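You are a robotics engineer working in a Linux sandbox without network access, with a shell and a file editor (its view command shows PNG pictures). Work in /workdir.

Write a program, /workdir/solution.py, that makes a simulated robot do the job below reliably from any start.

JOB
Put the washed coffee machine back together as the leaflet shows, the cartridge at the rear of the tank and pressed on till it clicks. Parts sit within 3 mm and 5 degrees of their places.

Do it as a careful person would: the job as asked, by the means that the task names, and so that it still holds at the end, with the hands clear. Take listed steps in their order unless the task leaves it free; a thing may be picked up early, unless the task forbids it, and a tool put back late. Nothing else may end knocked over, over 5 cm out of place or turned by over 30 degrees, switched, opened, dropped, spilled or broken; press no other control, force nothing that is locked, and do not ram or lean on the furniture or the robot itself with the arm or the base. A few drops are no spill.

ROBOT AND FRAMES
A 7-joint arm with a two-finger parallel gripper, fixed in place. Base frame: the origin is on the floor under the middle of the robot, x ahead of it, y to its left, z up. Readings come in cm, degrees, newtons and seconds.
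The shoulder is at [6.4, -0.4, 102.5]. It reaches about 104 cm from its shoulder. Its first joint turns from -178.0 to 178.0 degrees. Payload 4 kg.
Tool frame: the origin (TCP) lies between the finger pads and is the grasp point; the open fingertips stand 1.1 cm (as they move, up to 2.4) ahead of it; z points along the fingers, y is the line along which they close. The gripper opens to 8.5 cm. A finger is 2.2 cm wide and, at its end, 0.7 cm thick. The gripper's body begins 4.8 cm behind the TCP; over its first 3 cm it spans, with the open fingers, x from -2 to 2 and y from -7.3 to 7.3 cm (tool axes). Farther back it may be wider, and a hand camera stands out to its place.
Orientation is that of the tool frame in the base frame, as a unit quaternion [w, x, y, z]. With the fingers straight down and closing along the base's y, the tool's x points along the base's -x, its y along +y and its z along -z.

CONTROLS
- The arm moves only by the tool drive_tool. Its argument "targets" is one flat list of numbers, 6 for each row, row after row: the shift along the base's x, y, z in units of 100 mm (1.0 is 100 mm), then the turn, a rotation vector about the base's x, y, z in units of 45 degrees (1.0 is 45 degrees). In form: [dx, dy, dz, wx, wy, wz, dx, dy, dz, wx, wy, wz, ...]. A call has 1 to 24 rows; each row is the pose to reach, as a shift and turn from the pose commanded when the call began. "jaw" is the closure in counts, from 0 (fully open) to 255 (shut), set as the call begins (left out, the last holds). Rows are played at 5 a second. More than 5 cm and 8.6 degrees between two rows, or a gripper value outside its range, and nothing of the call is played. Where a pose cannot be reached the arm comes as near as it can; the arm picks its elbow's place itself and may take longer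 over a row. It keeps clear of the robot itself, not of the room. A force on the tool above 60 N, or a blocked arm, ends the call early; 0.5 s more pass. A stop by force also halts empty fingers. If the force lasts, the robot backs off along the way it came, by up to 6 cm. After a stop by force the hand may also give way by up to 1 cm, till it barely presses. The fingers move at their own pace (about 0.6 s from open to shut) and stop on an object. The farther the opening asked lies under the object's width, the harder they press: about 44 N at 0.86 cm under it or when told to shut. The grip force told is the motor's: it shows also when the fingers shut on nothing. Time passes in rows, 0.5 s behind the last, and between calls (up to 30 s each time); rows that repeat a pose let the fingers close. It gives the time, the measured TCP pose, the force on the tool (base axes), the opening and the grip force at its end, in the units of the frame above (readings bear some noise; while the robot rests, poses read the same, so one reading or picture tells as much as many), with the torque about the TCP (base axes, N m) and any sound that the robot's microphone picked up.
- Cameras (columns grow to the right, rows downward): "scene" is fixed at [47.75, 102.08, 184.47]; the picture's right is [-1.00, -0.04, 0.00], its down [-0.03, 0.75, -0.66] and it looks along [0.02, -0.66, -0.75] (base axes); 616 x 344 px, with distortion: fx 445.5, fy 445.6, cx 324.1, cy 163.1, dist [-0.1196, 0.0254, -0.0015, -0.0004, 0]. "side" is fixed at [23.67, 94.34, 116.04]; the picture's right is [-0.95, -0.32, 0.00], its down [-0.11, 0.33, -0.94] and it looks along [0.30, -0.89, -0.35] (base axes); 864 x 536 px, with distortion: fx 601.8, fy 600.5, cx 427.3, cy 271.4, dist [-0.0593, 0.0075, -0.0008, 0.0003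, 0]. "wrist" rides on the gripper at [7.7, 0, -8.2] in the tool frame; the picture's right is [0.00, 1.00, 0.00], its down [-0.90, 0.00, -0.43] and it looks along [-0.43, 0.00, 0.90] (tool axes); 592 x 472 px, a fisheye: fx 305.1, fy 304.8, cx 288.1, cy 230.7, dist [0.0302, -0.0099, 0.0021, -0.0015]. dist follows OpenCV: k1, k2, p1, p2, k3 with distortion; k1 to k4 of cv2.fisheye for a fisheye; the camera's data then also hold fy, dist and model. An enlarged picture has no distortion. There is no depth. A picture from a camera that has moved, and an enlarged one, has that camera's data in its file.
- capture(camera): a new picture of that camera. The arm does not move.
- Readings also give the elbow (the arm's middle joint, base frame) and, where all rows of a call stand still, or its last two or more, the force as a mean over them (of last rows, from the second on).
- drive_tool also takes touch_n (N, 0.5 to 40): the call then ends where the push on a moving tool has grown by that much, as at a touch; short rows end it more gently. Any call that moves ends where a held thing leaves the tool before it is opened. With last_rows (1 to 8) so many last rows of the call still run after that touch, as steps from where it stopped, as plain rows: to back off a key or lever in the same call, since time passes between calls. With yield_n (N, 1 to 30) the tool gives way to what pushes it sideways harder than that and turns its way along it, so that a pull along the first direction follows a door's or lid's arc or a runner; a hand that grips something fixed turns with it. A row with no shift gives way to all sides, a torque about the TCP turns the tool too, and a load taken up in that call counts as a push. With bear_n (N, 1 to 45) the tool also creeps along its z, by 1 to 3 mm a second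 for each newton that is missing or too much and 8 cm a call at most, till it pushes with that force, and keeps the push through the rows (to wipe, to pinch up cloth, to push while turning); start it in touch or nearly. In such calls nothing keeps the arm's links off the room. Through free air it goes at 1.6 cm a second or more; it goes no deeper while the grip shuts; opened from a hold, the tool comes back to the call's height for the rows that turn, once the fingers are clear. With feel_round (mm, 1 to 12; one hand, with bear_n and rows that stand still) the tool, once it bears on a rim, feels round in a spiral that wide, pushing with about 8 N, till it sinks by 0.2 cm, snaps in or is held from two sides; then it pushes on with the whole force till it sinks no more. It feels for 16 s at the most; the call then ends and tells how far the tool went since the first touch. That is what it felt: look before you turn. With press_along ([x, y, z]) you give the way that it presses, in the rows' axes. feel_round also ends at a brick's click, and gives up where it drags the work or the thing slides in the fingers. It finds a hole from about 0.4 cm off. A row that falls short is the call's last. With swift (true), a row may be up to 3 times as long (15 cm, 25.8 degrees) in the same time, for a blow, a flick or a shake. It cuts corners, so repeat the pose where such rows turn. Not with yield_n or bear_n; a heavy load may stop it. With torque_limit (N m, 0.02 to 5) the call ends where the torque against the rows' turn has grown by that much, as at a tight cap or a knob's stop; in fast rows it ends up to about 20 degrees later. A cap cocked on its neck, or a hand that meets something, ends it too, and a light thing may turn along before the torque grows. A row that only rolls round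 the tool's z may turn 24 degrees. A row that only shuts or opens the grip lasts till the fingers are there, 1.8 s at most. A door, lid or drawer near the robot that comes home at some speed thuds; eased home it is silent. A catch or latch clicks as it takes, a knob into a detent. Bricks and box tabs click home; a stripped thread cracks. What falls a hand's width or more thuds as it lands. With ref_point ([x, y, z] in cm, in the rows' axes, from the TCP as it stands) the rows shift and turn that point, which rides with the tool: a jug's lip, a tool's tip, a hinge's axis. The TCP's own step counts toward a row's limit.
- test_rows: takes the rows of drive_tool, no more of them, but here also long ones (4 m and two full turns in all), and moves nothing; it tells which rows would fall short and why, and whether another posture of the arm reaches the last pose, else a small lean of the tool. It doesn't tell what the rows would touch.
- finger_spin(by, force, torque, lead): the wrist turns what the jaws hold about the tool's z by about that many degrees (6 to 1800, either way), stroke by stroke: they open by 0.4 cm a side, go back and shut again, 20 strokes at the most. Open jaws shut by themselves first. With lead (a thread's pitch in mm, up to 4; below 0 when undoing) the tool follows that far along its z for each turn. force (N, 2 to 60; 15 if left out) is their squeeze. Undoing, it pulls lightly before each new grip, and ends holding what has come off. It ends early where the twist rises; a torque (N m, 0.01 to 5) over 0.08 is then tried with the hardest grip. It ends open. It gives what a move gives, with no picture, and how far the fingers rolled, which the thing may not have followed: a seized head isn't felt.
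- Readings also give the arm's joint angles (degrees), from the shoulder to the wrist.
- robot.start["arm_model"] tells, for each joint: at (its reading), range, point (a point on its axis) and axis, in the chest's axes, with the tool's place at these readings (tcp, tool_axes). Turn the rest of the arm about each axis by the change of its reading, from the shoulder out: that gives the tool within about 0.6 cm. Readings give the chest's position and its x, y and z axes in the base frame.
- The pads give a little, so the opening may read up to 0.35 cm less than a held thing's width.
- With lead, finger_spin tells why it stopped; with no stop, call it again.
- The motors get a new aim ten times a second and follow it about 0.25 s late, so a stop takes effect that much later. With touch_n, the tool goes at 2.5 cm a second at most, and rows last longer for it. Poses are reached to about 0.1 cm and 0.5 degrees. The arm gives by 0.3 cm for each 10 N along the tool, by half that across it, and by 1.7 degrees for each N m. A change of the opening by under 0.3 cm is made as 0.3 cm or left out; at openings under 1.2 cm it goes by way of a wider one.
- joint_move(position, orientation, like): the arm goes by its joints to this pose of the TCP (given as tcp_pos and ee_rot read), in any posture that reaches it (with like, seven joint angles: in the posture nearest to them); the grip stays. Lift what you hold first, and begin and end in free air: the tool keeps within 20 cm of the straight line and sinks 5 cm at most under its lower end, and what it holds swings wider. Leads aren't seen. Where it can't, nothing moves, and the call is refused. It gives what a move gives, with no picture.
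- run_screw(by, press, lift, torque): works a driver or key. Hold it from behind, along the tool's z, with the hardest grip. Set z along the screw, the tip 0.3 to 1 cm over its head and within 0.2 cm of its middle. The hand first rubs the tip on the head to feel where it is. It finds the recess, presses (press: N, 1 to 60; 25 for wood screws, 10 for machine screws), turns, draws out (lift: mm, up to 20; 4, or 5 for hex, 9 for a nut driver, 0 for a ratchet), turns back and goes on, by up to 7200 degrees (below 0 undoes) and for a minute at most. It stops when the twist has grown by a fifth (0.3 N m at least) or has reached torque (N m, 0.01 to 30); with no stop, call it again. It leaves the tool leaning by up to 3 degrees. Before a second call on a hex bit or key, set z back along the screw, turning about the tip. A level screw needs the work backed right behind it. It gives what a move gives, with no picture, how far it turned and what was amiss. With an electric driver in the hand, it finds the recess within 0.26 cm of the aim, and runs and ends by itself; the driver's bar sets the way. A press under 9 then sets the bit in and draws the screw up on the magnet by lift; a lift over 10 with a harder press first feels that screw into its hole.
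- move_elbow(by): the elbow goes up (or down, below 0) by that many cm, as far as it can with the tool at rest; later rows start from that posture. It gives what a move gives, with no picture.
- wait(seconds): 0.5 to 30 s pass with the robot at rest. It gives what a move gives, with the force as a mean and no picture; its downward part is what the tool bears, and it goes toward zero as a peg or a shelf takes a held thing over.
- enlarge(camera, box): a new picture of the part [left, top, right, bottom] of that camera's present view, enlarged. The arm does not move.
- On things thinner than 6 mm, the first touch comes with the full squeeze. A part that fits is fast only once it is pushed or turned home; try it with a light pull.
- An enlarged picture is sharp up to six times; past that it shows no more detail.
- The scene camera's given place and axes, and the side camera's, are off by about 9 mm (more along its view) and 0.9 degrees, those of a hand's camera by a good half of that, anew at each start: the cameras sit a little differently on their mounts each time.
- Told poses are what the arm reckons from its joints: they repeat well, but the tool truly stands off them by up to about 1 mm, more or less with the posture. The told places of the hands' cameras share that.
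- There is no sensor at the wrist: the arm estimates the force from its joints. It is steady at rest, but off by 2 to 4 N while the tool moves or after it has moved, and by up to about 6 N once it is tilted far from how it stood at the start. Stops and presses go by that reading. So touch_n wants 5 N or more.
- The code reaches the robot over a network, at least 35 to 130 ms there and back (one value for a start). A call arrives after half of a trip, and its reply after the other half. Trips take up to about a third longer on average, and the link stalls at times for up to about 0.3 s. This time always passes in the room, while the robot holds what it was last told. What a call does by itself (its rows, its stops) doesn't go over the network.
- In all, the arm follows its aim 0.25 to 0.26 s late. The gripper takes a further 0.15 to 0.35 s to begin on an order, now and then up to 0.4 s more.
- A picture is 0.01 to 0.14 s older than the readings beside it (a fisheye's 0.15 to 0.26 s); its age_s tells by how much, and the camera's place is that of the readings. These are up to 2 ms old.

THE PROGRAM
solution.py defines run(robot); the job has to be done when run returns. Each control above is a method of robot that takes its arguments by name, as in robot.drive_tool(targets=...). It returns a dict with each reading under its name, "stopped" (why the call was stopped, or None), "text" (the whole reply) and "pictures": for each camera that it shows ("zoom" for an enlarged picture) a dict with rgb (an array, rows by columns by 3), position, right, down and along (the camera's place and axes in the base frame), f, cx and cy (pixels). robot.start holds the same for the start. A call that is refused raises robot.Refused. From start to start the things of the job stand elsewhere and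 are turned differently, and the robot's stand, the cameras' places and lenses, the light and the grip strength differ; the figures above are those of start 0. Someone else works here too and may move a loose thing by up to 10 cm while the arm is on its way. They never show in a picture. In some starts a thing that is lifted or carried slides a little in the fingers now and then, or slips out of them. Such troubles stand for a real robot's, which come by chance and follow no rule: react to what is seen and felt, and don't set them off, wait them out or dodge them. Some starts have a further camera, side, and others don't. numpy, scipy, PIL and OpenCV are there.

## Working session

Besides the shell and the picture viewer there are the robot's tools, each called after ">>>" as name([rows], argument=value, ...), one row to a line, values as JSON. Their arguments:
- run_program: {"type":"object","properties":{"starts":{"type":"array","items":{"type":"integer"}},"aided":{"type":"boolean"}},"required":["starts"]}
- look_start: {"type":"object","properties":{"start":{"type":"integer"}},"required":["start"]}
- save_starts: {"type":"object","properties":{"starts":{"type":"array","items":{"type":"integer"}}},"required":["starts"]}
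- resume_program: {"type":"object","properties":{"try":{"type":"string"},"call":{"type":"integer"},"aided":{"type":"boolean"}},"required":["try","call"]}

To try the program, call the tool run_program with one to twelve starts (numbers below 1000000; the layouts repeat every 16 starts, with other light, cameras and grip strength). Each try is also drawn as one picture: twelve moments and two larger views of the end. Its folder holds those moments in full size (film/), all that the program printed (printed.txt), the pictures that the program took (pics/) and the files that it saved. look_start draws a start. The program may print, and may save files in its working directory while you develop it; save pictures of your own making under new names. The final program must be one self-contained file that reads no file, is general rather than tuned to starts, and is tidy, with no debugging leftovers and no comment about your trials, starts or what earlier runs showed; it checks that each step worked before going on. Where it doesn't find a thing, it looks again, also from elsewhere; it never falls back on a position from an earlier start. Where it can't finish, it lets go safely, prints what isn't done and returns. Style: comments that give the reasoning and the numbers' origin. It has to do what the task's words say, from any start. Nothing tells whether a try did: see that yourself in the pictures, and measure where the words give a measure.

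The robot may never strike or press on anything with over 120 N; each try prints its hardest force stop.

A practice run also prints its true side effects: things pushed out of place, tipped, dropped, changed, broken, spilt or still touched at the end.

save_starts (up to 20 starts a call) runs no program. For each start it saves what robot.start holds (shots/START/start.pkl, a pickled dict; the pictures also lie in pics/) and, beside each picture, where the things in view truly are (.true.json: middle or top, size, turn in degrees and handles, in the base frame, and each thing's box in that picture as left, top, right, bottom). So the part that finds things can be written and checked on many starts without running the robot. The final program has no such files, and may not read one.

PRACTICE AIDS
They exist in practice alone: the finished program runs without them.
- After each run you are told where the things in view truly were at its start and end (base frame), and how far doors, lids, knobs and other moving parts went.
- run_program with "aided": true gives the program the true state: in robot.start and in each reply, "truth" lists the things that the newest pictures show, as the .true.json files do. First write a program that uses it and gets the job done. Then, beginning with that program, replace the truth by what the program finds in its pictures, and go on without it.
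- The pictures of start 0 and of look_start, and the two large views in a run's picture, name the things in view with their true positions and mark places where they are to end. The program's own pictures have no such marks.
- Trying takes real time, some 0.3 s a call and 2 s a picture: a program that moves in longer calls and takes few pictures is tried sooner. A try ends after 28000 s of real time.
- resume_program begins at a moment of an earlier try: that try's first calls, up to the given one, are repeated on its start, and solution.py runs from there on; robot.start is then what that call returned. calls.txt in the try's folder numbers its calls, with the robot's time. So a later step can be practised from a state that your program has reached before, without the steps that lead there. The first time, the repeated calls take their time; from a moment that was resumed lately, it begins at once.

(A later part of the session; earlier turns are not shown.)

```bash
cd /workdir && cat src/c_vision.py
```

```text
from b_parts import *


# ----------------------------------------------------------------------------------------
# Pictures.
# ----------------------------------------------------------------------------------------
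def camera_pose(picture):
    return frame(picture['position'], picture['right'], picture['down'], picture['along'])


def lens_pixels(picture, points):
    """Where points, given in the camera's frame, fall in a picture that has lens distortion."""
    matrix = np.array([[picture['f'], 0, picture['cx']], [0, picture['fy'], picture['cy']], [0, 0, 1]])
    project = cv2.fisheye.projectPoints if picture['model'] == 'fisheye' else cv2.projectPoints
    points = np.ascontiguousarray(points, float).reshape(-1, 1, 3)
    return project(points, np.zeros(3), np.zeros(3), matrix, np.array(picture['dist'], float))[0][:, 0]


def sample(image, uv):
    """The image's values at the pixel positions in an array of rows by columns by 2."""
    uv = uv.astype(np.float32)
    return cv2.remap(image, uv[..., 0], uv[..., 1], cv2.INTER_LINEAR, borderMode=cv2.BORDER_REPLICATE)


def tones(rgb):
    """Log brightness, redness and blueness. A change of light or exposure only shifts these."""
    r, g, b = np.moveaxis(np.log(cv2.GaussianBlur(rgb.astype(np.float32), (0, 0), 1.0) + 8), -1, 0)
    return np.stack([(r + g + b) / 3, r - g, b - g], -1)


# How much the bare table varies in those three within a picture.
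TABLE_SPREAD = np.array([0.22, 0.025, 0.035], np.float32)


def table_likeness(tone, table):
    return np.exp(-0.5 * np.sum(((tone - table) / TABLE_SPREAD) ** 2, -1))


def table_tone(tone):
    """The commonest of the light ones among these tones: the floor and most parts are darker."""
    tone = tone[::len(tone) // 600 + 1]
    tone = tone[tone[:, 0] > np.percentile(tone[:, 0], 85) - 0.5]
    like = table_likeness(tone[:, None], tone)
    weights = like[like.sum(1).argmax()]
    return weights @ tone / weights.sum()


def find_table(pictures):
    """The table's frame: the rectangle of its size that covers most of what has its colour.
    That is the commonest light colour round the spot that the scene camera is aimed at."""
    span = np.arange(-170, 171.0)
    x, y = np.meshgrid(span, span)
    ground = np.stack([x, y, np.full_like(x, TABLE_HEIGHT)], -1)
    _, _, sight, eye = camera_pose(pictures['scene'])[:3].T
    aimed_at = np.linalg.norm(ground - eye - sight * (TABLE_HEIGHT - eye[2]) / sight[2], axis=-1) < 35
    evidence = np.zeros(x.shape, np.float32)
    for picture in (pictures['scene'], pictures['wrist']):
        local = apply(inv(camera_pose(picture)), ground)
        uv = lens_pixels(picture, local).reshape(*x.shape, 2)
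        seen = (local[..., 2] > 0.6 * np.linalg.norm(local, axis=-1)) & np.all(
            (uv > 0) & (uv < picture['rgb'].shape[1::-1]), -1)
        if seen[aimed_at].mean() > 0.25:
            tone = sample(tones(picture['rgb']), uv)
            # Things hide parts of the table, so another colour tells less than its own does.
            evidence += seen * (table_likeness(tone, table_tone(tone[seen & aimed_at])) - 0.15)
    best = (-np.inf, None)
    for yaw in range(0, 180, 2):
        turned = cv2.getRotationMatrix2D((170, 170), yaw, 1)
        cover = cv2.blur(cv2.warpAffine(evidence, turned, x.shape), tuple(2 * TABLE_HALF.astype(int) + 1))
        _, score, _, spot = cv2.minMaxLoc(cover)
        if score > best[0]:
            middle = cv2.invertAffineTransform(turned) @ [*spot, 1] - 170
            best = (score, shift(*middle, TABLE_HEIGHT) @ turn(Z, yaw))
    table = best[1]
    return table if table[:2, 1] @ table[:2, 3] > 0 else table @ turn(Z, 180)


class Camera:
    """The wrist camera. `mount` is how it truly sits against its told pose; see `fit`."""

    def __init__(self, robot, tool, table):
        self.robot, self.lens, self.table = robot, robot.start['pictures']['wrist'], table
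        self.on_tool = inv(tool) @ camera_pose(self.lens)
        self.mount = np.eye(4)

    def view(self, tool, opening, middle, radius):
        """An enlarged picture of the ball round `middle`, as far as the camera sees it."""
        local = apply(inv(tool @ self.on_tool), middle)
        size = np.array(self.lens['rgb'].shape[1::-1])
        half = np.clip(self.lens['f'] * np.arctan2(radius, np.linalg.norm(local)), 45, size[1] / 2 - 1)
        centre = np.clip(lens_pixels(self.lens, local)[0], half, size - half)
        box = [int(v) for v in (*(centre - half), *(centre + half))]
        picture = self.robot.enlarge(camera='wrist', box=box)['pictures']['zoom']
        return View(picture, self, tool, opening)


class View:
    """A picture without distortion, with the pose and opening that the hand had."""

    def __init__(self, picture, camera, tool, opening):
        self.rgb, self.camera, self.tool, self.maps = picture['rgb'], camera, tool, {}
        # The camera's told place is off against the TCP's by a millimetre or two that doesn't turn
        # with the hand, so it is reckoned from the TCP.
        self.told, self.f = camera_pose(picture), picture['f']
        self.told[:3, 3] = apply(tool, camera.on_tool[:3, 3])
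        self.centre = np.array([picture['cx'], picture['cy']])
        self.size = np.array(self.rgb.shape[1::-1])
        self.fingers = finger_model(round(opening, 1))
        # Bodies whose edges a search is to pass over.
        self.known = []

    @property
    def pose(self):
        return self.told @ self.camera.mount

    def light(self):
        """Log brightness makes edges in shade and in light alike; the offset holds the grain down."""
        return np.log(self.rgb.astype(np.float32) / 255 + 0.12)

    def tone(self):
        """The picture's tones less those of the table in it."""
        tone = tones(self.rgb)
        uv = np.stack(np.meshgrid(*[np.arange(4, size, 8) for size in self.size]), -1).reshape(-1, 2)
        table = self.camera.table
        spots = apply(inv(table), self.point_at(uv, table[2, 3]))
        uv = uv[np.all(np.abs(spots[:, :2]) < TABLE_HALF, 1)] if np.mean(np.abs(spots[:, :2]) < TABLE_HALF) > 0.6 else uv
        return tone - table_tone(tone[uv[:, 1], uv[:, 0]]).astype(np.float32)

    def point_at(self, uv, height):
        """Where the rays through these pixels reach that height."""
        pose = self.pose
        rays = (uv - self.centre) / self.f @ pose[:3, :2].T + pose[:3, 2]
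        return pose[:3, 3] + rays * (height - pose[2, 3]) / np.minimum(rays[..., 2:], -1e-3)

    def nears(self, body, more=0.0):
        """Whether the ball round a body, made larger by `more`, reaches into the picture."""
        middle = apply(body[1], body[0].middle)
        scale = self.scale(middle)
        off = np.abs(self.pixels(middle) - self.size / 2) - self.size / 2
        return scale < self.f / 3 and off.max() < (body[0].reach + more) * scale

    def pixels(self, points):
        local = apply(inv(self.pose), points)
        return local[..., :2] / np.maximum(local[..., 2:], 1e-3) * self.f + self.centre

    def scale(self, point):
        """Pixels to a centimetre at that point."""
        return self.f / max(apply(inv(self.pose), point)[2], 1e-3)

    def shows(self, points, bodies=()):
        """Which points are in the picture, and behind neither a finger nor a body (model, pose)."""
        uv = self.pixels(points)
        seen = np.all((uv > 3) & (uv < self.size - 4), 1)
        for model, pose in [(self.fingers, self.tool), *bodies]:
            back = inv(pose)
            seen[seen] = ~model.hides(apply(back, self.pose[:3, 3]), apply(back, points[seen]))
        return seen

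    def edges(self, body, others):
        """The body's visible edges, a point every 5 pixels: points and directions in its own frame."""
        model, pose = body
        middle = apply(pose, model.middle)
        contour = model.contour(apply(inv(pose), self.pose[:3, 3]), max(5 / self.scale(middle), model.reach / 60))
        seen = self.shows(apply(pose, contour['points']), [other for other in others if other is not body])
        return {key: value[seen] for key, value in contour.items()}

    def steps_across(self, uv, normals, reach):
        """The six strongest steps in colour along each normal: where (pixels), and how clear (0 to 1)."""
        offsets = np.arange(-reach, reach + 1.0)
        lines = uv[:, None] + offsets[:, None] * normals[:, None]
        beside = normals[:, None, ::-1] * [-1, 1]
        profile = sum(sample(self.light, lines + k * beside) for k in range(-2, 3)) / 5
        slope = np.linalg.norm(gaussian_filter1d(profile, 0.9, axis=1, order=1), axis=2)
        a, b, c = slope[:, :-2], slope[:, 1:-1], slope[:, 2:]
        peaks = np.where((b > a) & (b >= c), b, 0)
        places = offsets[1:-1] + np.clip(0.5 * (a - c) / np.minimum(a - 2 * b + c, -1e-9), -0.5, 0.5)
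        best = np.argsort(-peaks, 1)[:, :6]
        return np.take_along_axis(places, best, 1), np.take_along_axis(peaks, best, 1)


# ----------------------------------------------------------------------------------------
# Fitting a model's edges to pictures.
# ----------------------------------------------------------------------------------------
# The slope of log brightness, per pixel, at which an edge counts half: twice that of the grain.
FAINT_EDGE = 0.03
# A thing that is there has 0.6 to 0.9 of its edges borne out, a wrong guess mostly under 0.45.
GOOD, SURE, SEEN = 0.68, 0.58, 0.45


class Guess:
    """Bodies (model, pose) that move as one, and how far they may be off: `give` holds cm and
    degrees along and about the axes of the frame `about`. `fit` corrects the poses, and sets
    `support` to the share of their edges that the pictures bear out."""

    def __init__(self, bodies, give, about):
        self.bodies, self.give, self.about = list(bodies), np.array(give, float), about
        self.motion, self.support, self.count = np.eye(4), 0.0, 0

    @property
    def pose(self):
        return self.bodies[0][1]

    def move(self, motion):
        self.bodies = [(model, motion @ pose) for model, pose in self.bodies]
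        self.about, self.motion = motion @ self.about, motion @ self.motion


def fit(views, guesses, others, spread=0.5, calibrate=False):
    """Moves the guesses till their edges lie on those in the pictures; `others` may hide them.
    `spread` is how far from its model edge a picture edge is looked for at first (cm). With
    `calibrate`, which takes views from several sides, the camera's mount and the height that
    all the guesses stand at are corrected too."""
    camera = views[0].camera
    # The mount is said to be off by about 0.5 cm and 0.5 degrees.
    give = np.concatenate([guess.give for guess in guesses] + [calibrate * np.r_[[0.6] * 6, 2.0]])
    weights, total = 1 / np.maximum(give, 1e-4) ** 2, np.zeros(len(give))
    for step, width in enumerate(np.geomspace(spread, 0.04, 4 + int(4 * spread ** 0.5 * (1 + calibrate)))):
        if step % 2 == 0:
            bodies = [body for guess in guesses for body in guess.bodies] + others
            edges = [(view, g, b, view.edges(body, bodies)) for view in views
                     for g, guess in enumerate(guesses) for b, body in enumerate(guess.bodies) if view.nears(body)]
        rows = []
        for view, g, b, edge in edges:
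            if len(edge['points']) > 3:
                own, common, *found = edge_rows(view, guesses[g].bodies[b][1], edge, guesses[g].about, width)
                slopes = np.zeros((len(own), len(give)))
                slopes[:, 6 * g:6 * g + 6], slopes[:, -7:] = own, common
                rows.append((slopes, *found, np.full(len(own), g)))
        if not rows:
            return
        slopes, offsets, strength, widths, owner = (np.concatenate(column) for column in zip(*rows))
        clear = strength ** 2 / (strength ** 2 + FAINT_EDGE ** 2)
        change = np.zeros(len(give))
        for _ in range(4):
            # Each point weighs the steps near it, strong ones more, against having no edge at all.
            nearness = np.exp(-0.5 * ((offsets - (slopes @ change)[:, None]) / widths[:, None]) ** 2)
            belief = clear * (1 + np.minimum(strength / 0.1, 2)) * nearness
            belief /= belief.sum(1, keepdims=True) + 0.15
            # Neighbouring points share their errors, so ten of them count as one.
            weighted = slopes.T / widths ** 2 / 10
            change = np.linalg.solve(weighted * belief.sum(1) @ slopes + np.diag(weights),
                                     weighted @ np.sum(belief * offsets, 1) - weights * total)
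        total += change
        borne_out = np.max(clear * nearness ** 0.5, 1)
        for g, guess in enumerate(guesses):
            guess.move(shift(0, 0, change[-1]) @ guess.about @ twist(change[6 * g:6 * g + 6]) @ inv(guess.about))
            guess.count = np.sum(owner == g)
            # A few points prove little: ten without an edge are counted in.
            guess.support = borne_out[owner == g].sum() / (guess.count + 10)
        if calibrate:
            camera.mount = camera.mount @ twist(change[-7:-1])


def refine(views, guess, others, spread):
    """The best of several fits of a guess. The first keeps to the nearest edges, as a wide search
    may slide onto a neighbouring line; the others have to do clearly better. While the fit is
    poor, more are begun to either side along each way that the guess may give."""
    steps = [sign * 1.5 * guess.give * axis for axis in np.eye(6)[guess.give > 0.1] for sign in (-1, 1)]
    best = None
    for count, (step, width) in enumerate([(np.zeros(6), 0.12), (np.zeros(6), spread)] + [(s, 0.25) for s in steps]):
        if count > 1 and best.support > GOOD:
            break
        trial = copy.copy(guess)
        trial.move(guess.about @ twist(step) @ inv(guess.about))
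        fit(views, [trial], others, width)
        if best is None or trial.support > best.support + 0.03:
            best = trial
    return best


def edge_rows(view, pose, edge, about, width):
    """For each edge point: how it moves across its edge with its body's pose, and with the mount
    and the height; the steps found across it (cm), their strengths, and the width they count in."""
    points = apply(pose, edge['points'])
    uv = view.pixels(points)
    tangent = unit(view.pixels(points + 0.01 * edge['tangent'] @ pose[:3, :3].T) - uv)
    normals = tangent[:, ::-1] * [-1, 1]
    local = apply(inv(view.pose), points)
    scale = view.f / local[:, 2]
    offsets, strength = view.steps_across(uv, normals, min(int(3 * width * scale.mean()) + 4, 120))
    across = np.column_stack([normals, -np.sum(normals * local[:, :2], 1) / local[:, 2]])
    turned = across @ (inv(about) @ view.pose)[:3, :3].T
    own = np.hstack([turned, np.radians(np.cross(apply(inv(about), points), turned))])
    common = np.column_stack([-across, -np.radians(np.cross(local, across)), across @ view.pose[2, :3]])
    return own, common, offsets / scale[:, None], strength, np.maximum(width, 1 / scale)


# ----------------------------------------------------------------------------------------
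# Searching pictures for a part.
# ----------------------------------------------------------------------------------------
# The parts' colours as ranges of the three tones less the table's, from pictures in varied light.
COLOURS = {
    'dark': [(-9, -0.6), (-0.09, 0.02), (-0.02, 0.2)],
    'brown': [(-9, -0.5), (0.08, 0.55), (-0.4, 0.02)],
    'gold': [(-9, 9), (0.05, 0.7), (-9, -0.45)],
    'red': [(-1.5, 9), (0.22, 9), (-0.15, 0.15)],
    'blue': [(-1.5, 9), (-9, -0.16), (0.2, 9)],
    'teal': [(-1.1, -0.3), (-0.25, -0.06), (0.03, 0.2)],
    'glass': [(-0.7, -0.1), (-0.14, -0.03), (0.0, 0.08)],
    'steel': [(-0.9, 9), (-0.06, 0.005), (0.025, 0.13)],
    'white': [(-0.7, 9), (-0.035, 0.005), (0.025, 0.08)],
    'paper': [(-1.5, 9), (-0.06, 0.03), (0.025, 0.13)],
}
DIRECTIONS = 8
# A search covers tiles of this many cells to either side; a cell is a 22nd of the part's reach.
TILE = 20


def colour_match(tone, colour):
    """1 inside the colour's ranges, falling to 0 a little outside them."""
    low, high = np.array(COLOURS[colour], np.float32).T
    outside = np.maximum(low - tone, tone - high) / np.array([0.25, 0.03, 0.02], np.float32)
    return np.clip(1 - outside.max(-1), 0, 1)


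def colour_support(views, body, others):
    """The share of the body's visible surface that has its colour in the pictures. Glass has it only
    with the table behind it."""
    model, pose = body
    points, face = model.surface(300)
    points, matches = apply(pose, points), [np.zeros(3)]
    for view in filter(lambda view: view.nears(body), views):
        seen = model.facing(apply(inv(pose), view.pose[:3, 3]))[face]
        seen[seen] = view.shows(points[seen], [body, *others])
        clear = seen & (model.colours[face] == 'glass')
        seen[clear] = view.shows(view.point_at(view.pixels(points[clear]), view.camera.table[2, 3]), others)
        tone = sample(view.tone, view.pixels(points)[None])[0]
        matches += [colour_match(tone[seen & (model.colours[face] == colour)], colour)
                    for colour in set(model.colours)]
    return float(np.concatenate(matches).mean())


def edge_directions(run):
    """The numbers of the maps for edges that run along these steps in a picture."""
    return np.round(np.arctan2(run[..., 0], -run[..., 1]) / np.pi * DIRECTIONS).astype(int) % DIRECTIONS


def known_edges(view, size):
    """For each direction, where in the picture, shrunk to that size, the known bodies have an edge."""
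    known = np.zeros((DIRECTIONS, *size[::-1]), bool)
    for body in filter(view.nears, view.known):
        edge = view.edges(body, view.known)
        uv, ahead = (view.pixels(apply(body[1], edge['points'] + step * edge['tangent'])) for step in (0, 0.01))
        column, row = (uv * size / view.size).astype(int).T
        known[edge_directions(ahead - uv), row, column] = True
    return maximum_filter(known, (3, 5, 5), mode=('wrap', 'constant', 'constant'))


def feature_maps(view, level):
    """The picture, shrunk by 2 ** (level / 2), as maps of how well each spot suits an edge of
    each direction, each colour, and the lack of each colour (0 to 100)."""
    if level not in view.maps:
        size = tuple(np.round(view.size / 2 ** (level / 2)).astype(int))
        light = cv2.resize(view.light, size, interpolation=cv2.INTER_AREA)
        gx, gy = (cv2.Sobel(light, cv2.CV_32F, *order) / 8 for order in ((1, 0), (0, 1)))
        power = np.sum(gx ** 2 + gy ** 2, -1)
        maps = []
        for angle in np.arange(DIRECTIONS) * np.pi / DIRECTIONS:
            share = np.sum((gx * np.cos(angle) + gy * np.sin(angle)) ** 2, -1) / (power + 1e-9)
            edge = cv2.dilate(share ** 3 * power / (power + (1.5 * FAINT_EDGE) ** 2), np.ones((3, 3)))
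            # Where there are edges all round, as in print, one more means little.
            maps.append(edge - 0.5 * cv2.blur(edge, (15, 15)))
        maps = list(np.where(known_edges(view, size), np.minimum(maps, 0.15), maps))
        tone = cv2.resize(view.tone, size, interpolation=cv2.INTER_AREA)
        colours = [colour_match(tone, colour) for colour in COLOURS]
        maps = (100 * np.clip(maps + colours + [1 - colour for colour in colours], 0, 1)).astype(np.uint8)
        view.maps[level] = np.pad(maps, ((0, 0), (2 * TILE + 1,) * 2, (2 * TILE + 1,) * 2), constant_values=20)
    return view.maps[level]


@functools.lru_cache(maxsize=None)
def template(model, direction):
    """A model as seen from a direction: 64 edge points, their directions, and 48 points for
    colour with their maps' numbers, the last 16 of them just outside the outline."""
    eye = model.middle + 6 * model.reach * unit(direction)
    contour = model.contour(eye, model.reach / 25)
    points, face = model.surface(400)
    seen = model.facing(eye)[face] & ~model.hides(eye, points)
    beside = contour['points'] + contour['out'] * model.reach / 8
    free = ~model.hides(eye, beside + model.reach * unit(beside - eye) * 2)

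    def evenly(among, count):
        return np.flatnonzero(among)[np.linspace(0, np.sum(among) - 1, count).astype(int)]

    edge, inside, outside = evenly(np.ones(len(free)), 64), evenly(seen, 32), evenly(free, 16)
    maps = [DIRECTIONS + list(COLOURS).index(model.colours[f]) for f in np.r_[face[inside], contour['face'][outside]]]
    return (contour['points'][edge], contour['tangent'][edge], np.concatenate([points[inside], beside[outside]]),
            np.array(maps) + len(COLOURS) * (np.arange(48) >= 32))


def tile_scores(view, model, poses, cell, tile):
    """Slides the pictures of a model at these poses, which share their middle, by up to `tile` steps
    of about a cell each way. Returns the scores by pose, row and column, and the step in pixels."""
    middle = apply(poses[0], model.middle)
    level = max(0, round(2 * np.log2(cell * view.scale(middle))))
    maps, zoom = feature_maps(view, level), 2 ** (level / 2)
    sights = np.einsum('nji,j->ni', poses[:, :3, :3], unit(view.pose[:3, 3] - middle))
    points, tangents, spots, spot_maps = (np.array(column) for column in zip(
        *[template(model, tuple(sight)) for sight in np.round(3 * sights)]))

    def pixels(local):
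        return view.pixels(local @ poses[:, :3, :3].transpose(0, 2, 1) + poses[:, None, :3, 3])

    edge_maps = edge_directions(pixels(points + 0.01 * tangents) - pixels(points))
    windows = np.lib.stride_tricks.sliding_window_view(maps, (2 * tile + 1,) * 2, axis=(1, 2))
    corner = np.round((pixels(np.concatenate([points, spots], 1)) + 0.5) / zoom + 2 * TILE - tile + 0.5).astype(int)
    corner = np.clip(corner, 0, np.array(windows.shape[2:0:-1]) - 1)
    return windows[np.hstack([edge_maps, spot_maps]), corner[..., 1], corner[..., 0]].sum(1, dtype=np.uint16), zoom


def match_tile(view, model, poses, cell):
    """The best score and pose of a model that is slid over a level tile."""
    middle = apply(poses[0], model.middle)
    scores, zoom = tile_scores(view, model, poses, cell, TILE)
    best, row, column = np.unravel_index(scores.argmax(), scores.shape)
    found = view.point_at(view.pixels(middle) + zoom * (np.array([column, row]) - TILE), middle[2])
    return int(scores.max()), shift(found - middle) @ poses[best]


def search(views, part, rests, around, radius, table):
    """Rough poses of a part resting on the table within the radius, the best first."""
    model = part.model
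    cell = max(model.reach / 22, 0.17)
    pitch = 1.8 * TILE * cell
    span = np.arange(-np.ceil(radius / pitch - 0.5), np.ceil(radius / pitch - 0.5) + 1) * pitch
    found = []
    for rest in rests:
        # Turning an upright part by a turn that leaves it the same shows nothing new.
        turns = part.turns if abs(rest[2, 2]) > 0.99 else 1
        turned = np.array([turn(Z, yaw) @ rest for yaw in (np.arange(0, 360 / turns, 7.5) if turns else [0])])
        for x, y in itertools.product(span, span):
            spot = apply(inv(table), around)[:2] + (x, y)
            if np.hypot(x, y) < radius + pitch / 2 and np.all(np.abs(spot) < TABLE_HALF + pitch / 4):
                poses = shift(apply(table, (*spot, 0))) @ turned
                middle = apply(poses[0], model.middle)
                found += [match_tile(view, model, poses, cell) for view in views
                          if view.nears((model, poses[0]), pitch / 2 - model.reach)
                          and view.scale(middle) * cell > 0.7]
    return [pose for _, pose in sorted(found, key=lambda match: -match[0])]


@functools.lru_cache(maxsize=None)
def all_turns(part):
    """A part, with its middle on the origin, turned every way in steps of about 15 degrees."""
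    slants = np.degrees(np.arccos(np.linspace(1, -1, 190)))
    return np.array([turn(Z, 137.5 * k) @ turn(Y, slant) @ turn(Z, spin) @ shift(-part.model.middle)
                     for k, slant in enumerate(slants) for spin in (np.arange(0, 360 / part.turns, 15) if part.turns else [0])])


def search_anyhow(views, part, around, radius, others, height):
    """Rough poses of a part that lies on or in other things, within the radius; the best first.
    Neither its height nor its tilt is known, so space is searched cube by cube in all views together."""
    model, turned, found = part.model, all_turns(part), []
    cell, points = model.reach / 14, model.surface(40)[0]
    cube = cell * (np.indices((15, 15, 15)).reshape(3, -1).T - 7)
    count = int(np.ceil(radius / (15 * cell) - 0.5))

    def gaps(spots):
        return np.min([body.distance(apply(inv(place), spots)) for body, place in others], 0)

    for centre in around + 15 * cell * (np.indices((2 * count + 1,) * 3).reshape(3, -1).T - count):
        seeing = [view for view in views if view.nears((model, shift(centre - model.middle)), -model.reach / 2)]
        if len(seeing) < 2 or gaps(centre[None])[0] > 2 * model.reach:
            continue
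        spots = centre + cube
        spots = spots[(spots[:, 2] > height + 0.3) & (np.abs(gaps(spots) - model.reach / 2) < model.reach / 2 + 1)]
        for poses in np.array_split(shift(centre) @ turned, len(turned) // 190) if len(spots) else []:
            total = 0
            for view in seeing:
                scores, zoom = tile_scores(view, model, poses, cell, 12)
                column, row = np.clip(np.round((view.pixels(spots) - view.pixels(centre)) / zoom).astype(int) + 12, 0, 24).T
                total = total + scores[:, row, column] / np.float32(len(seeing))
            found += [(total[k].max(), shift(spots[total[k].argmax()] - centre) @ poses[k])
                      for k in np.argsort(-total.max(1))[:12]]
    for _, pose in sorted(found, key=lambda match: -match[0]):
        surface = apply(pose, points)
        if surface[:, 2].min() > height - 3 * cell and abs(gaps(surface).min()) < 3 * cell:
            yield pose
```

```bash
cd /workdir && cat src/b_parts.py; cat dev/show.py; cat lg; cat dv
```

```text
from a_geometry import *


# ----------------------------------------------------------------------------------------
# The parts. All sizes were measured by laying these shapes over close-up pictures, to about
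# half a millimetre. A part's z runs up from its underside as it sits in the machine. The
# machine's x runs from its tower to its hot plate; its front, with the switch, faces -y.
# ----------------------------------------------------------------------------------------
class Site:
    """A place to grip: the point between the pads, the line along which they close and the
    width there. `cost` is what it is worse by than the part's best site."""

    def __init__(self, point, across, width, cost=0.0):
        self.point, self.across, self.width, self.cost = np.array(point, float), unit(across), width, cost


class Part:
    """A model with what is needed to find, hold and fit it.

    downs:   roughly the directions (own axes) on which it can rest, the usual one first
    steady:  on how many of those it may be set down
    turns:   in how many turns about its z it is the same; 0 for a round part
    seat:    its place in the machine's frame
    carrier: the thing that it has to fit closely there
    depth:   how far it has to come straight down onto its seat
    rim:     how high over its seat it stops if it misses that
    fall:    how far it may slide by itself, if the hand has no room to go along
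    play:    how far it can shift (cm), lean and turn (degrees) in its seat
    mark:    for a part whose ends look much alike, the colour that tells them apart
    loose:   whether it has room to be centred in its carrier after it has gone in
    """

    def __init__(self, solids, hull=None, downs=(-Z,), steady=1, turns=1, seat=(0, 0, 0), carrier='machine',
                 depth=0.0, rim=None, fall=0.0, play=(0.1, 1, 1.5), mark=None, loose=False, sites=()):
        self.model, self.turns, self.play, self.mark, self.sites = Model(solids, hull), turns, play, mark, sites
        self.seat, self.carrier, self.steady, self.loose = shift(seat), carrier, steady, loose
        self.depth, self.rim, self.fall = depth, rim or depth, fall
        self.rests = [self.rest(unit(down)) for down in downs]

    def rest(self, down):
        """Its pose on the face of its convex hull that is nearest to `down`."""
        normals = ConvexHull(self.model.points).equations[:, :3]
        down = normals[np.argmax(normals @ down)]
        axis = np.cross(down, -Z)
        return self.grounded(turn(unit(axis) if np.linalg.norm(axis) > 1e-6 else X, angle_between(down, -Z)))

    def grounded(self, pose):
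        """The part, turned as in that pose, centred on the origin with its lowest point at no height."""
        points = apply(pose, self.model.points)
        middle = (points.min(0) + points.max(0)) / 2
        return shift(-middle[0], -middle[1], -points[:, 2].min()) @ pose

    def likenesses(self):
        """The turns about its z that leave it the same; every 15 degrees for a round part."""
        return np.array([turn(Z, a) for a in np.linspace(0, 360, self.turns or 24, endpoint=False)])


def radial(angle):
    return turn(Z, angle)[:3, 0]


TOWER, POST, PLATE = shift(-8.5, 0, 0), shift(-3, 0, 0), shift(5, 0, 0)
SCOOP_SOCKET = shift(-2.2, -5.2, 0)
BOWL = shift(0, 0, 7.7) @ turn(X, 90)
JUG_HANDLE = [(4.2, 0, 7.3), (6.6, 0, 7.31), (7.6, 0, 6.6), (7.69, 0, 5.5), (7.41, 0, 2.0)]
# The holes of the drying block. The tube's, once it is free, takes the scoop's handle with room to spare.
BLOCK_HOLES = {'pipe': shift(-7, 0, 0.4), 'tube': shift(0, 0, 0.4), 'scoop': shift(0, 0, 0.4)}
BLOCK_DEPTH = 2.8
# The leaflet is an A3 sheet that leans back, printed with five by three frames.
SHEET = shift(0, -7.5, 0.45) @ turn(X, 60)

PARTS = {
    'machine': Part([
        Box(12.5, 7, (0.25, 2.65), 'dark', 0.45),
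        Box(3.6, 6.2, (2.25, 11), 'steel', 0.4, TOWER),
        *walls(3.0, 5.6, (11, 11.88), 0.5, 'dark', 0.15, TOWER),
        Box((-4.9, -1.4), 2.4, (2.25, 14), 'dark', 0.2),
        Box(0.7, 1.5, (13.6, 17), 'steel', 0.2, POST),
        ring(4.75, 5.3, 2.65, 3.1, 'dark', PLATE),
        Lathe([(0.46, 2.65), (0.9, 2.65), (0.9, 5.55), (0.55, 5.55), (0.46, 5.46)], 'dark', SCOOP_SOCKET),
        Box((-10, -7.8), (-7.4, -6.9), (0.7, 1.7), 'red', 0.1)]),
    # Of the block's three holes, which differ in size, the middle one looks the same from both ends.
    'block': Part([
        Box(9.5, 3, (0, 0.42), 'white'), Box(9.5, 2, (0.3, 3.2), 'white'), rod(0.575, 3.1, 3.201, 'dark')], turns=2),
    'leaflet': Part(
        [Box((x - 4, x + 4), (y + 0.05, y + 8.67), (-0.1, 0), 'paper', 0, SHEET)
         for x in np.arange(-2, 3) * 8.1 for y in 0.75 + np.arange(3) * 8.72]
        + [Box(21, (0, 29.7), (-0.4, -0.05), 'paper', 0, SHEET)],
        hull=[Box(21, (-0.5, 29.7), (-1, 0.5), place=SHEET), Box(21, (0, 11), (0, 13))], downs=()),

    'tank': Part(
        [*walls(2.65, 5.25, (0, 10), 0.25, 'teal', 0.12), Box(2.7, 5.3, (0.01, 0.35), 'teal'),
         Lathe([(0.65, 0.35), (1.05, 0.35), (1.05, 2.5), (0.8, 2.5), (0.65, 2.35)], 'dark'),
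         rod(0.6, 0.35, 1.2, 'white', 0.12, shift(0, 3.2, 0))],
        downs=(-Z, X, -X, Y, -Y, Z), seat=(-8.5, 0, 11), depth=0.9, play=(0.1, 0, 1), mark='white',
        sites=[Site((0, 0, 9.2), X, 5.8)]
        + [Site((0, y, z), X, 5.8, 1.0) for y in (-3.5, 3.5) for z in (9.2, 5, 1.5)]
        + [Site((0, y, 9.2), Y, 0.25, 2.5) for y in (-5.375, 5.375)]
        + [Site((x, 0, 9.2), X, 0.25, 2.5) for x in (-2.775, 2.775)]),
    'cartridge': Part(
        [Lathe([(0, 0), (1.3, 0), (1.3, 4.87), (1.11, 5.06), (0, 5.06)], 'white'),
         Lathe([(0, 5.06), (0.65, 5.06), (0.65, 8.6), (0.55, 8.7), (0, 8.7)], 'blue')],
        downs=(X, -Z), steady=2, turns=0, seat=(-8.5, 3.2, 11.35), carrier='tank', depth=9.7, play=(0.03, 5, 0),
        sites=[Site((0, 0, 8.1), Y, 1.3), Site((0, 0, 6.8), Y, 1.3, 0.5),
               Site((0, 0, 4.2), Y, 2.6), Site((0, 0, 2.8), Y, 2.6)]),
    'pipe': Part(
        [rod(0.6, 0, 11.7, 'steel', 0.15)],
        downs=(X, -Z), turns=0, seat=(-8.5, 0, 11.35), carrier='tank', depth=9.7, rim=2.15, play=(0.05, 3, 0),
        sites=[Site((0, 0, 11), Y, 1.2), Site((0, 0, 8.5), Y, 1.2, 0.5), Site((0, 0, 6), Y, 1.2, 0.5)]),
    'tank lid': Part(
        [Box(2.9, 5.5, (0.55, 0.83), 'dark'), Box(2.52, 5.13, (0, 0.55), 'dark'),
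         ring(0.73, 1.0, 0.55, 0.831, 'dark')]
        + [Box(0.58, (s * 2.23, s * 4.58), (0.6, 2.44), 'dark', 0.16) for s in (-1, 1)],
        downs=(-Z, Z, (0.57, 0, 0.82)), turns=2, seat=(-8.5, 0, 20.45), carrier='tank', depth=2.7, rim=0.55,
        play=(0.13, 0, 1.5), loose=True,
        sites=[Site((0, 3.4, 2.0), X, 1.16), Site((0, 3.4, 2.0), Y, 2.35, 1.0),
               Site((0, 3.5, 0.69), X, 5.8, 3.0), Site((2.3, 0, 0.41), Z, 0.83, 3.0)]),
    'jug': Part(
        [Lathe([(0, 0), (4.6, 0), (4.6, 5.16), (3.7, 7.15), (0, 7.15)], 'glass'),
         ring(3.63, 3.73, 7.19, 7.96, 'dark'), Box((3.7, 4.28), 0.58, (6.84, 7.87), 'dark')]
        + [rod(0.58, 0, np.linalg.norm(np.subtract(b, a)), 'dark', 0, along(a, b))
           for a, b in zip(JUG_HANDLE, JUG_HANDLE[1:])],
        downs=(-Z, Z, (0.52, 0.85, 0), (0.52, -0.85, 0)), seat=(5, 0, 2.65), depth=1.0, rim=0.45,
        play=(0.15, 0, 5),
        sites=[Site((0, 0, 7.65), radial(a), 7.46, abs(a - 90) / 100) for a in range(30, 151, 15)]
        + [Site((6.9, 0, 6.9), Y, 1.16, 3.0), Site((7.6, 0, 4), Y, 1.16, 3.0)]),
    'jug lid': Part(
        [Lathe([(0.56, 0), (3.09, 0), (3.09, 0.75), (3.8, 0.75), (3.8, 1.1), (1.6, 1.1), (1.6, 2.2),
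                (0.72, 2.2), (0.56, 2.04)], 'dark')],
        downs=(-Z, Z, (0.45, 0, 0.89)), turns=0, seat=(5, 0, 9.9), depth=0.8, play=(0.4, 0, 0),
        sites=[Site((0, 0, 1.9), Y, 3.2), Site((0, 0, 0.92), Y, 7.6, 3.0), Site((3.0, 0, 0.55), Z, 1.1, 3.0)]),
    'tube': Part(
        [rod(0.49, 0, 7.56, 'red', 0.1),
         Lathe([(0.39, 7.56), (1.1, 7.56), (1.1, 8.5), (0.7, 8.5), (0.39, 8.23)], 'red')],
        downs=((1, 0, -0.08), Z, -Z), turns=0, seat=(5, 0, 4.55), carrier='jug lid', depth=7.6, fall=1.0,
        sites=[Site((0, 0, 8.3), Y, 2.2), Site((0, 0, 5.2), Y, 0.98, 0.5)]),
    'bracket': Part(
        [*walls(0.74, 1.55, (0, 2.78), 0.37, 'dark'), Box((1.1, 4.5), 1.57, (0, 0.79), 'dark'),
         Lathe([(3.11, 0), (4.3, 0), (4.3, 0.79), (3.23, 0.79), (3.11, 0.67)], 'dark', shift(8, 0, 0))],
        downs=(-Z, (0.18, 0, 1), (-0.3, 1, 0), (-0.3, -1, 0)), seat=(-3, 0, 14), depth=3.0,
        sites=[Site((0, 0, 2.1), Y, 3.84), Site((0, 0, 2.1), X, 2.22, 0.5), Site((2.6, 0, 0.55), Y, 3.14, 1.5)]
        + [Site((8, 0, 0.55) + 3.7 * radial(a), radial(a), 1.3, 3.0) for a in range(-135, 136, 45)]
        + [Site((8, 0, 0.4) + 3.7 * radial(a), Z, 0.79, 3.0) for a in (-90, 0, 90)]),
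    # The bracket sags by a degree on its post, so what it carries sits 0.13 cm low.
    'basket': Part(
        [Lathe([(0, 0), (2.79, 0), (3.02, 1.42), (3.73, 1.42), (4.51, 6), (4.21, 6), (3.46, 1.7),
                (2.7, 1.7), (2.7, 0.41), (0, 0.41)], 'brown')],
        downs=(-Z, Z, (1, 0, -0.17)), turns=0, seat=(5, 0, 13.27), carrier='bracket', depth=1.6,
        # Flat pads on the curved wall stand 0.15 cm wider than it is thick.
        sites=[Site((4.2, 0, 5.5), (0.986, 0, -0.168), 0.45), Site((0, 0, 0.8), Y, 5.85, 2.0)]),
    'mesh': Part(
        [Lathe([(0, 0), (2.2, 0), (3.54, 4.31), (3.7, 4.31), (3.7, 4.61), (3.45, 4.61), (2.1, 0.22),
                (0, 0.22)], 'gold'),
         rod(0.29, 0.2, 3.1, 'dark'), rod(0.7, 3.02, 4.72, 'dark', 0.1)],
        downs=(-Z, Z, (1, 0, -0.35)), turns=0, seat=(5, 0, 13.67), carrier='basket', depth=5.7, rim=1.3,
        play=(0.2, 1, 0), loose=True,
        sites=[Site((0, 0, 4.3), Y, 1.4), Site((0, 0, 4.46), Y, 7.4, 2.0),
               Site((3.35, 0, 4.2), (0.955, 0, -0.297), 0.5, 3.0), Site((0, 0, 0.4), Y, 5.0, 3.0)]),
    'basket lid': Part(
        [Lathe([(0.7, 0), (3.9, 0), (3.9, 0.59), (4.6, 0.59), (4.6, 0.8), (1.18, 0.88), (1.18, 3.7),
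                (0.83, 3.7), (0.7, 3.57)], 'dark')],
        downs=(-Z, (0.64, 0, 0.77), Z), turns=0, seat=(5, 0, 18.68), depth=0.7, rim=0.6, play=(0.3, 1, 0),
        sites=[Site((0, 0, 3.1), Y, 2.36), Site((3.6, 0, 0.4), Z, 0.8, 3.0), Site((0, 0, 0), Y, 7.8, 3.0)]),
    # The scoop stands on the tip of its handle with the bowl open to the front.
    'scoop': Part(
        [rod(0.4, 0, 6.56, 'white', 0.1), Lathe([(0, -0.9), (1.1, -0.9), (1.6, 0.9), (0, 0.9)], 'white', BOWL)],
        downs=(-Y, Y, (1, 0.28, -0.16), (-1, 0.28, -0.16), -Z), steady=2, seat=(-2.2, -5.2, 2.65), depth=3.0,
        fall=2.0, play=(0.06, 3, 8),
        sites=[Site((0, 0, 8.75), Y, 1.8)]
        + [Site((0, 0, z), across, 0.8, 0.5 + (z < 3)) for z in (1.0, 2.0, 3.0, 3.8, 4.6) for across in (X, Y)]),
    'outlet arm': Part(
        [Box((-1.1, 14.6), 1.1, (1.18, 2.4), 'steel', 0.32), ring(0.65, 1.07, 0, 1.18, 'dark'),
         Lathe([(0, 0), (0.52, 0), (0.52, 0.57), (1.06, 0.57), (1.06, 1.18), (0, 1.18)], 'red', shift(13.5, 0, 0))],
        downs=(-Z, Z, Y, -Y), seat=(-8.5, 0, 21.9), carrier='pipe', depth=1.3, mark='red', loose=True,
        sites=[Site((x, 0, 2.0), Y, 2.2, abs(x - 6.75) / 6) for x in (2.5, 6.75, 11)]
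        + [Site((6.75, 0, 1.79), Z, 1.22, 1.0), Site((0, 0, 0.4), X, 2.14, 2.0)]
        + [Site((x, 0, 1.4), Y, 2.2, 2.0) for x in (2.5, 11)]),
}
# These two stand on feet and a prop that their models leave out.
PARTS['machine'].rests = PARTS['leaflet'].rests = [np.eye(4)]

# The leaflet's steps. Its last picture shows both the scoop and the outlet arm.
ORDER = ['tank', 'cartridge', 'pipe', 'tank lid', 'jug', 'jug lid', 'tube', 'bracket', 'basket', 'mesh',
         'basket lid', 'scoop', 'outlet arm']

# The table's top is 120 x 70 cm. Its frame lies in the middle of the top, y away from the robot.
TABLE_HALF = np.array([60.0, 35.0])
TABLE_HEIGHT = 74.0
TABLE_TOP = Model([Box(*TABLE_HALF, (-0.01, 0))])


# ----------------------------------------------------------------------------------------
# The hand, in the tool's frame: the gripper's linkage, its body, the camera and the wrist.
# ----------------------------------------------------------------------------------------
FULL_OPENING = 8.5


def fingertip(opening):
    """How far the fingertips stand ahead of the TCP: they swing on links of 5.75 cm."""
    return np.sqrt(5.75 ** 2 - (opening / 2 - 0.57) ** 2) - 3.3


def hand_solids(opening):
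    half, tip, share = opening / 2, fingertip(opening), opening / FULL_OPENING
    knuckle, heel = (half + 0.75, tip - 4.45), (half + 2.55, tip - 5.1)
    elbow = (5.55 + 0.9 * share, -6.4 - 2.4 * share)

    def link(a, b, length, width, thickness):
        place = shift(0, *np.add(a, b) / 2) @ turn(X, np.degrees(np.arctan2(a[0] - b[0], b[1] - a[1])))
        return Box(width, thickness, length / 2 + thickness, place=place)

    finger = [Box(1.1, (half, half + 0.7), (tip - 3.75, tip)),
              Box(1.1, (half + 0.4, half + 1.3), (tip - 4.2, tip - 0.65)),
              link(knuckle, heel, 1.9, 1.5, 0.65), link((1.32, -7.75), knuckle, 5.75, 1.95, 0.65),
              link(heel, elbow, 4.6, 1.5, 0.8), link(elbow, (3.06, -8.35), 3.2, 1.5, 0.9)]
    other = [Box(*box.half, place=turn(Z, 180) @ box.place) for box in finger]
    return finger + other + [Box(2.0, 2.2, (-8.9, -4.9)), Box((-5.3, -3), 1.6, (-12, -8)),
                             Box((3, 9.8), 1.3, (-11.6, -8.2)), Box((3, 7.7), 4.6, (-16.2, -13.6))]


@functools.lru_cache(maxsize=None)
def finger_model(opening):
    """The fingers and the palm, which hide things from the wrist camera."""
    return Model(hand_solids(opening)[:12] + [Box(2.0, 2.6, (-8.9, -5.35))])


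@functools.lru_cache(maxsize=None)
def hand_balls(opening):
    """Balls (x, y, z, radius) that fill the hand and the wrist, for quick tests against things."""
    half, tip = opening / 2, fingertip(opening)
    # Balls leave corners out, so those of the fingertips are added as points.
    balls = [(x, s * y, tip, 0) for x in (-1.1, 1.1) for y in (half + 0.1, half + 0.7) for s in (-1, 1)]
    for box in hand_solids(opening):
        radius = box.half.min()
        spans = [np.linspace(-h, h, 1 + int(np.ceil(h / radius - 1e-6))) for h in box.half - radius]
        centres = apply(box.place, np.stack(np.meshgrid(*spans), -1).reshape(-1, 3))
        # The larger bodies are known less exactly than the fingers and get some room to spare.
        balls += [(*centre, radius + 0.3 * (radius > 1)) for centre in centres]
    balls += [(0, 0, -11.2, 4.3)] + [(0, 0, z, 4.8) for z in np.arange(-14.5, -33, -4)]
    return np.array(balls)
"""show.py RUN n1 n2 ... : views (by call number) with the scene as believed just after them"""
from data import *
import argparse
ap=argparse.ArgumentParser(); ap.add_argument('run'); ap.add_argument('n',nargs='+'); ap.add_argument('-c',type=int,default=3); ap.add_argument('-s',type=int,default=500); ap.add_argument('-b',action='store_true'); ap.add_argument('-p',action='store_true')
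def loadrun(run):
    run=glob.glob(f'/workdir/runs/{run}*')[0] if not os.path.isdir(f'/workdir/runs/{run}') else f'/workdir/runs/{run}'
    return pickle.load(open(run+'/shots.pkl','rb'))
def getview(d,n):
    i=[k for k,s in enumerate(d['shots']) if s['kind']=='view' and s['n']==n][0]; s=d['shots'][i]; nx=d['shots'][min(i+1,len(d['shots'])-1)]
    cam=Cam(); cam.table=nx['table']; cam.mount=nx['mount']
    return mkview(dict(s,rgb=cv2.imdecode(s['jpg'],1)),cam),s,nx
def bodies_of(st,tool):
    b=[(PARTS[k].model,p) for k,p in st['poses'].items()]
    if st['held']: b.append((PARTS[st['held']].model,tool@inv(st['grip'])))
    return b
if __name__=='__main__':
    a=ap.parse_args(); d=loadrun(a.run); ns=[]
    for x in a.n:
        if '-' in x: lo,hi=map(int,x.split('-')); ns+=[s['n'] for s in d['shots'] if s['kind']=='view' and lo<=s['n']<=hi]
        else: ns.append(int(x))
    ims=[]
    for n in ns:
        v,s,nx=getview(d,n); st=s if a.b or nx['held']!=s['held'] else nx
        b=[x for x in bodies_of(st,v.tool) if v.nears(x)]
        im=draw(v,[] if a.p else b,size=a.s); cv2.putText(im,str(n),(5,20),0,.6,(255,255,0),2); ims.append(im)
    sheet(ims,min(a.c,len(ims)))
#!/bin/sh
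# lg RUN FROM TO [pattern to drop] : log lines between these calls
awk -v a=$2 -v b=$3 '{n=substr($0,2,4)+0; if (n>=a && n<=b) print}' /workdir/runs/$1/log.txt | grep -Ev "${4:-^$}" | sed 's/stopped in row \([0-9]*\): the force on the tool changed.*/TOUCH@\1/; s/  */ /g' | cut -c1-${W:-190}
#!/bin/sh
cd /workdir && python3 build.py dev/truthpose.py dev/spy.py
```

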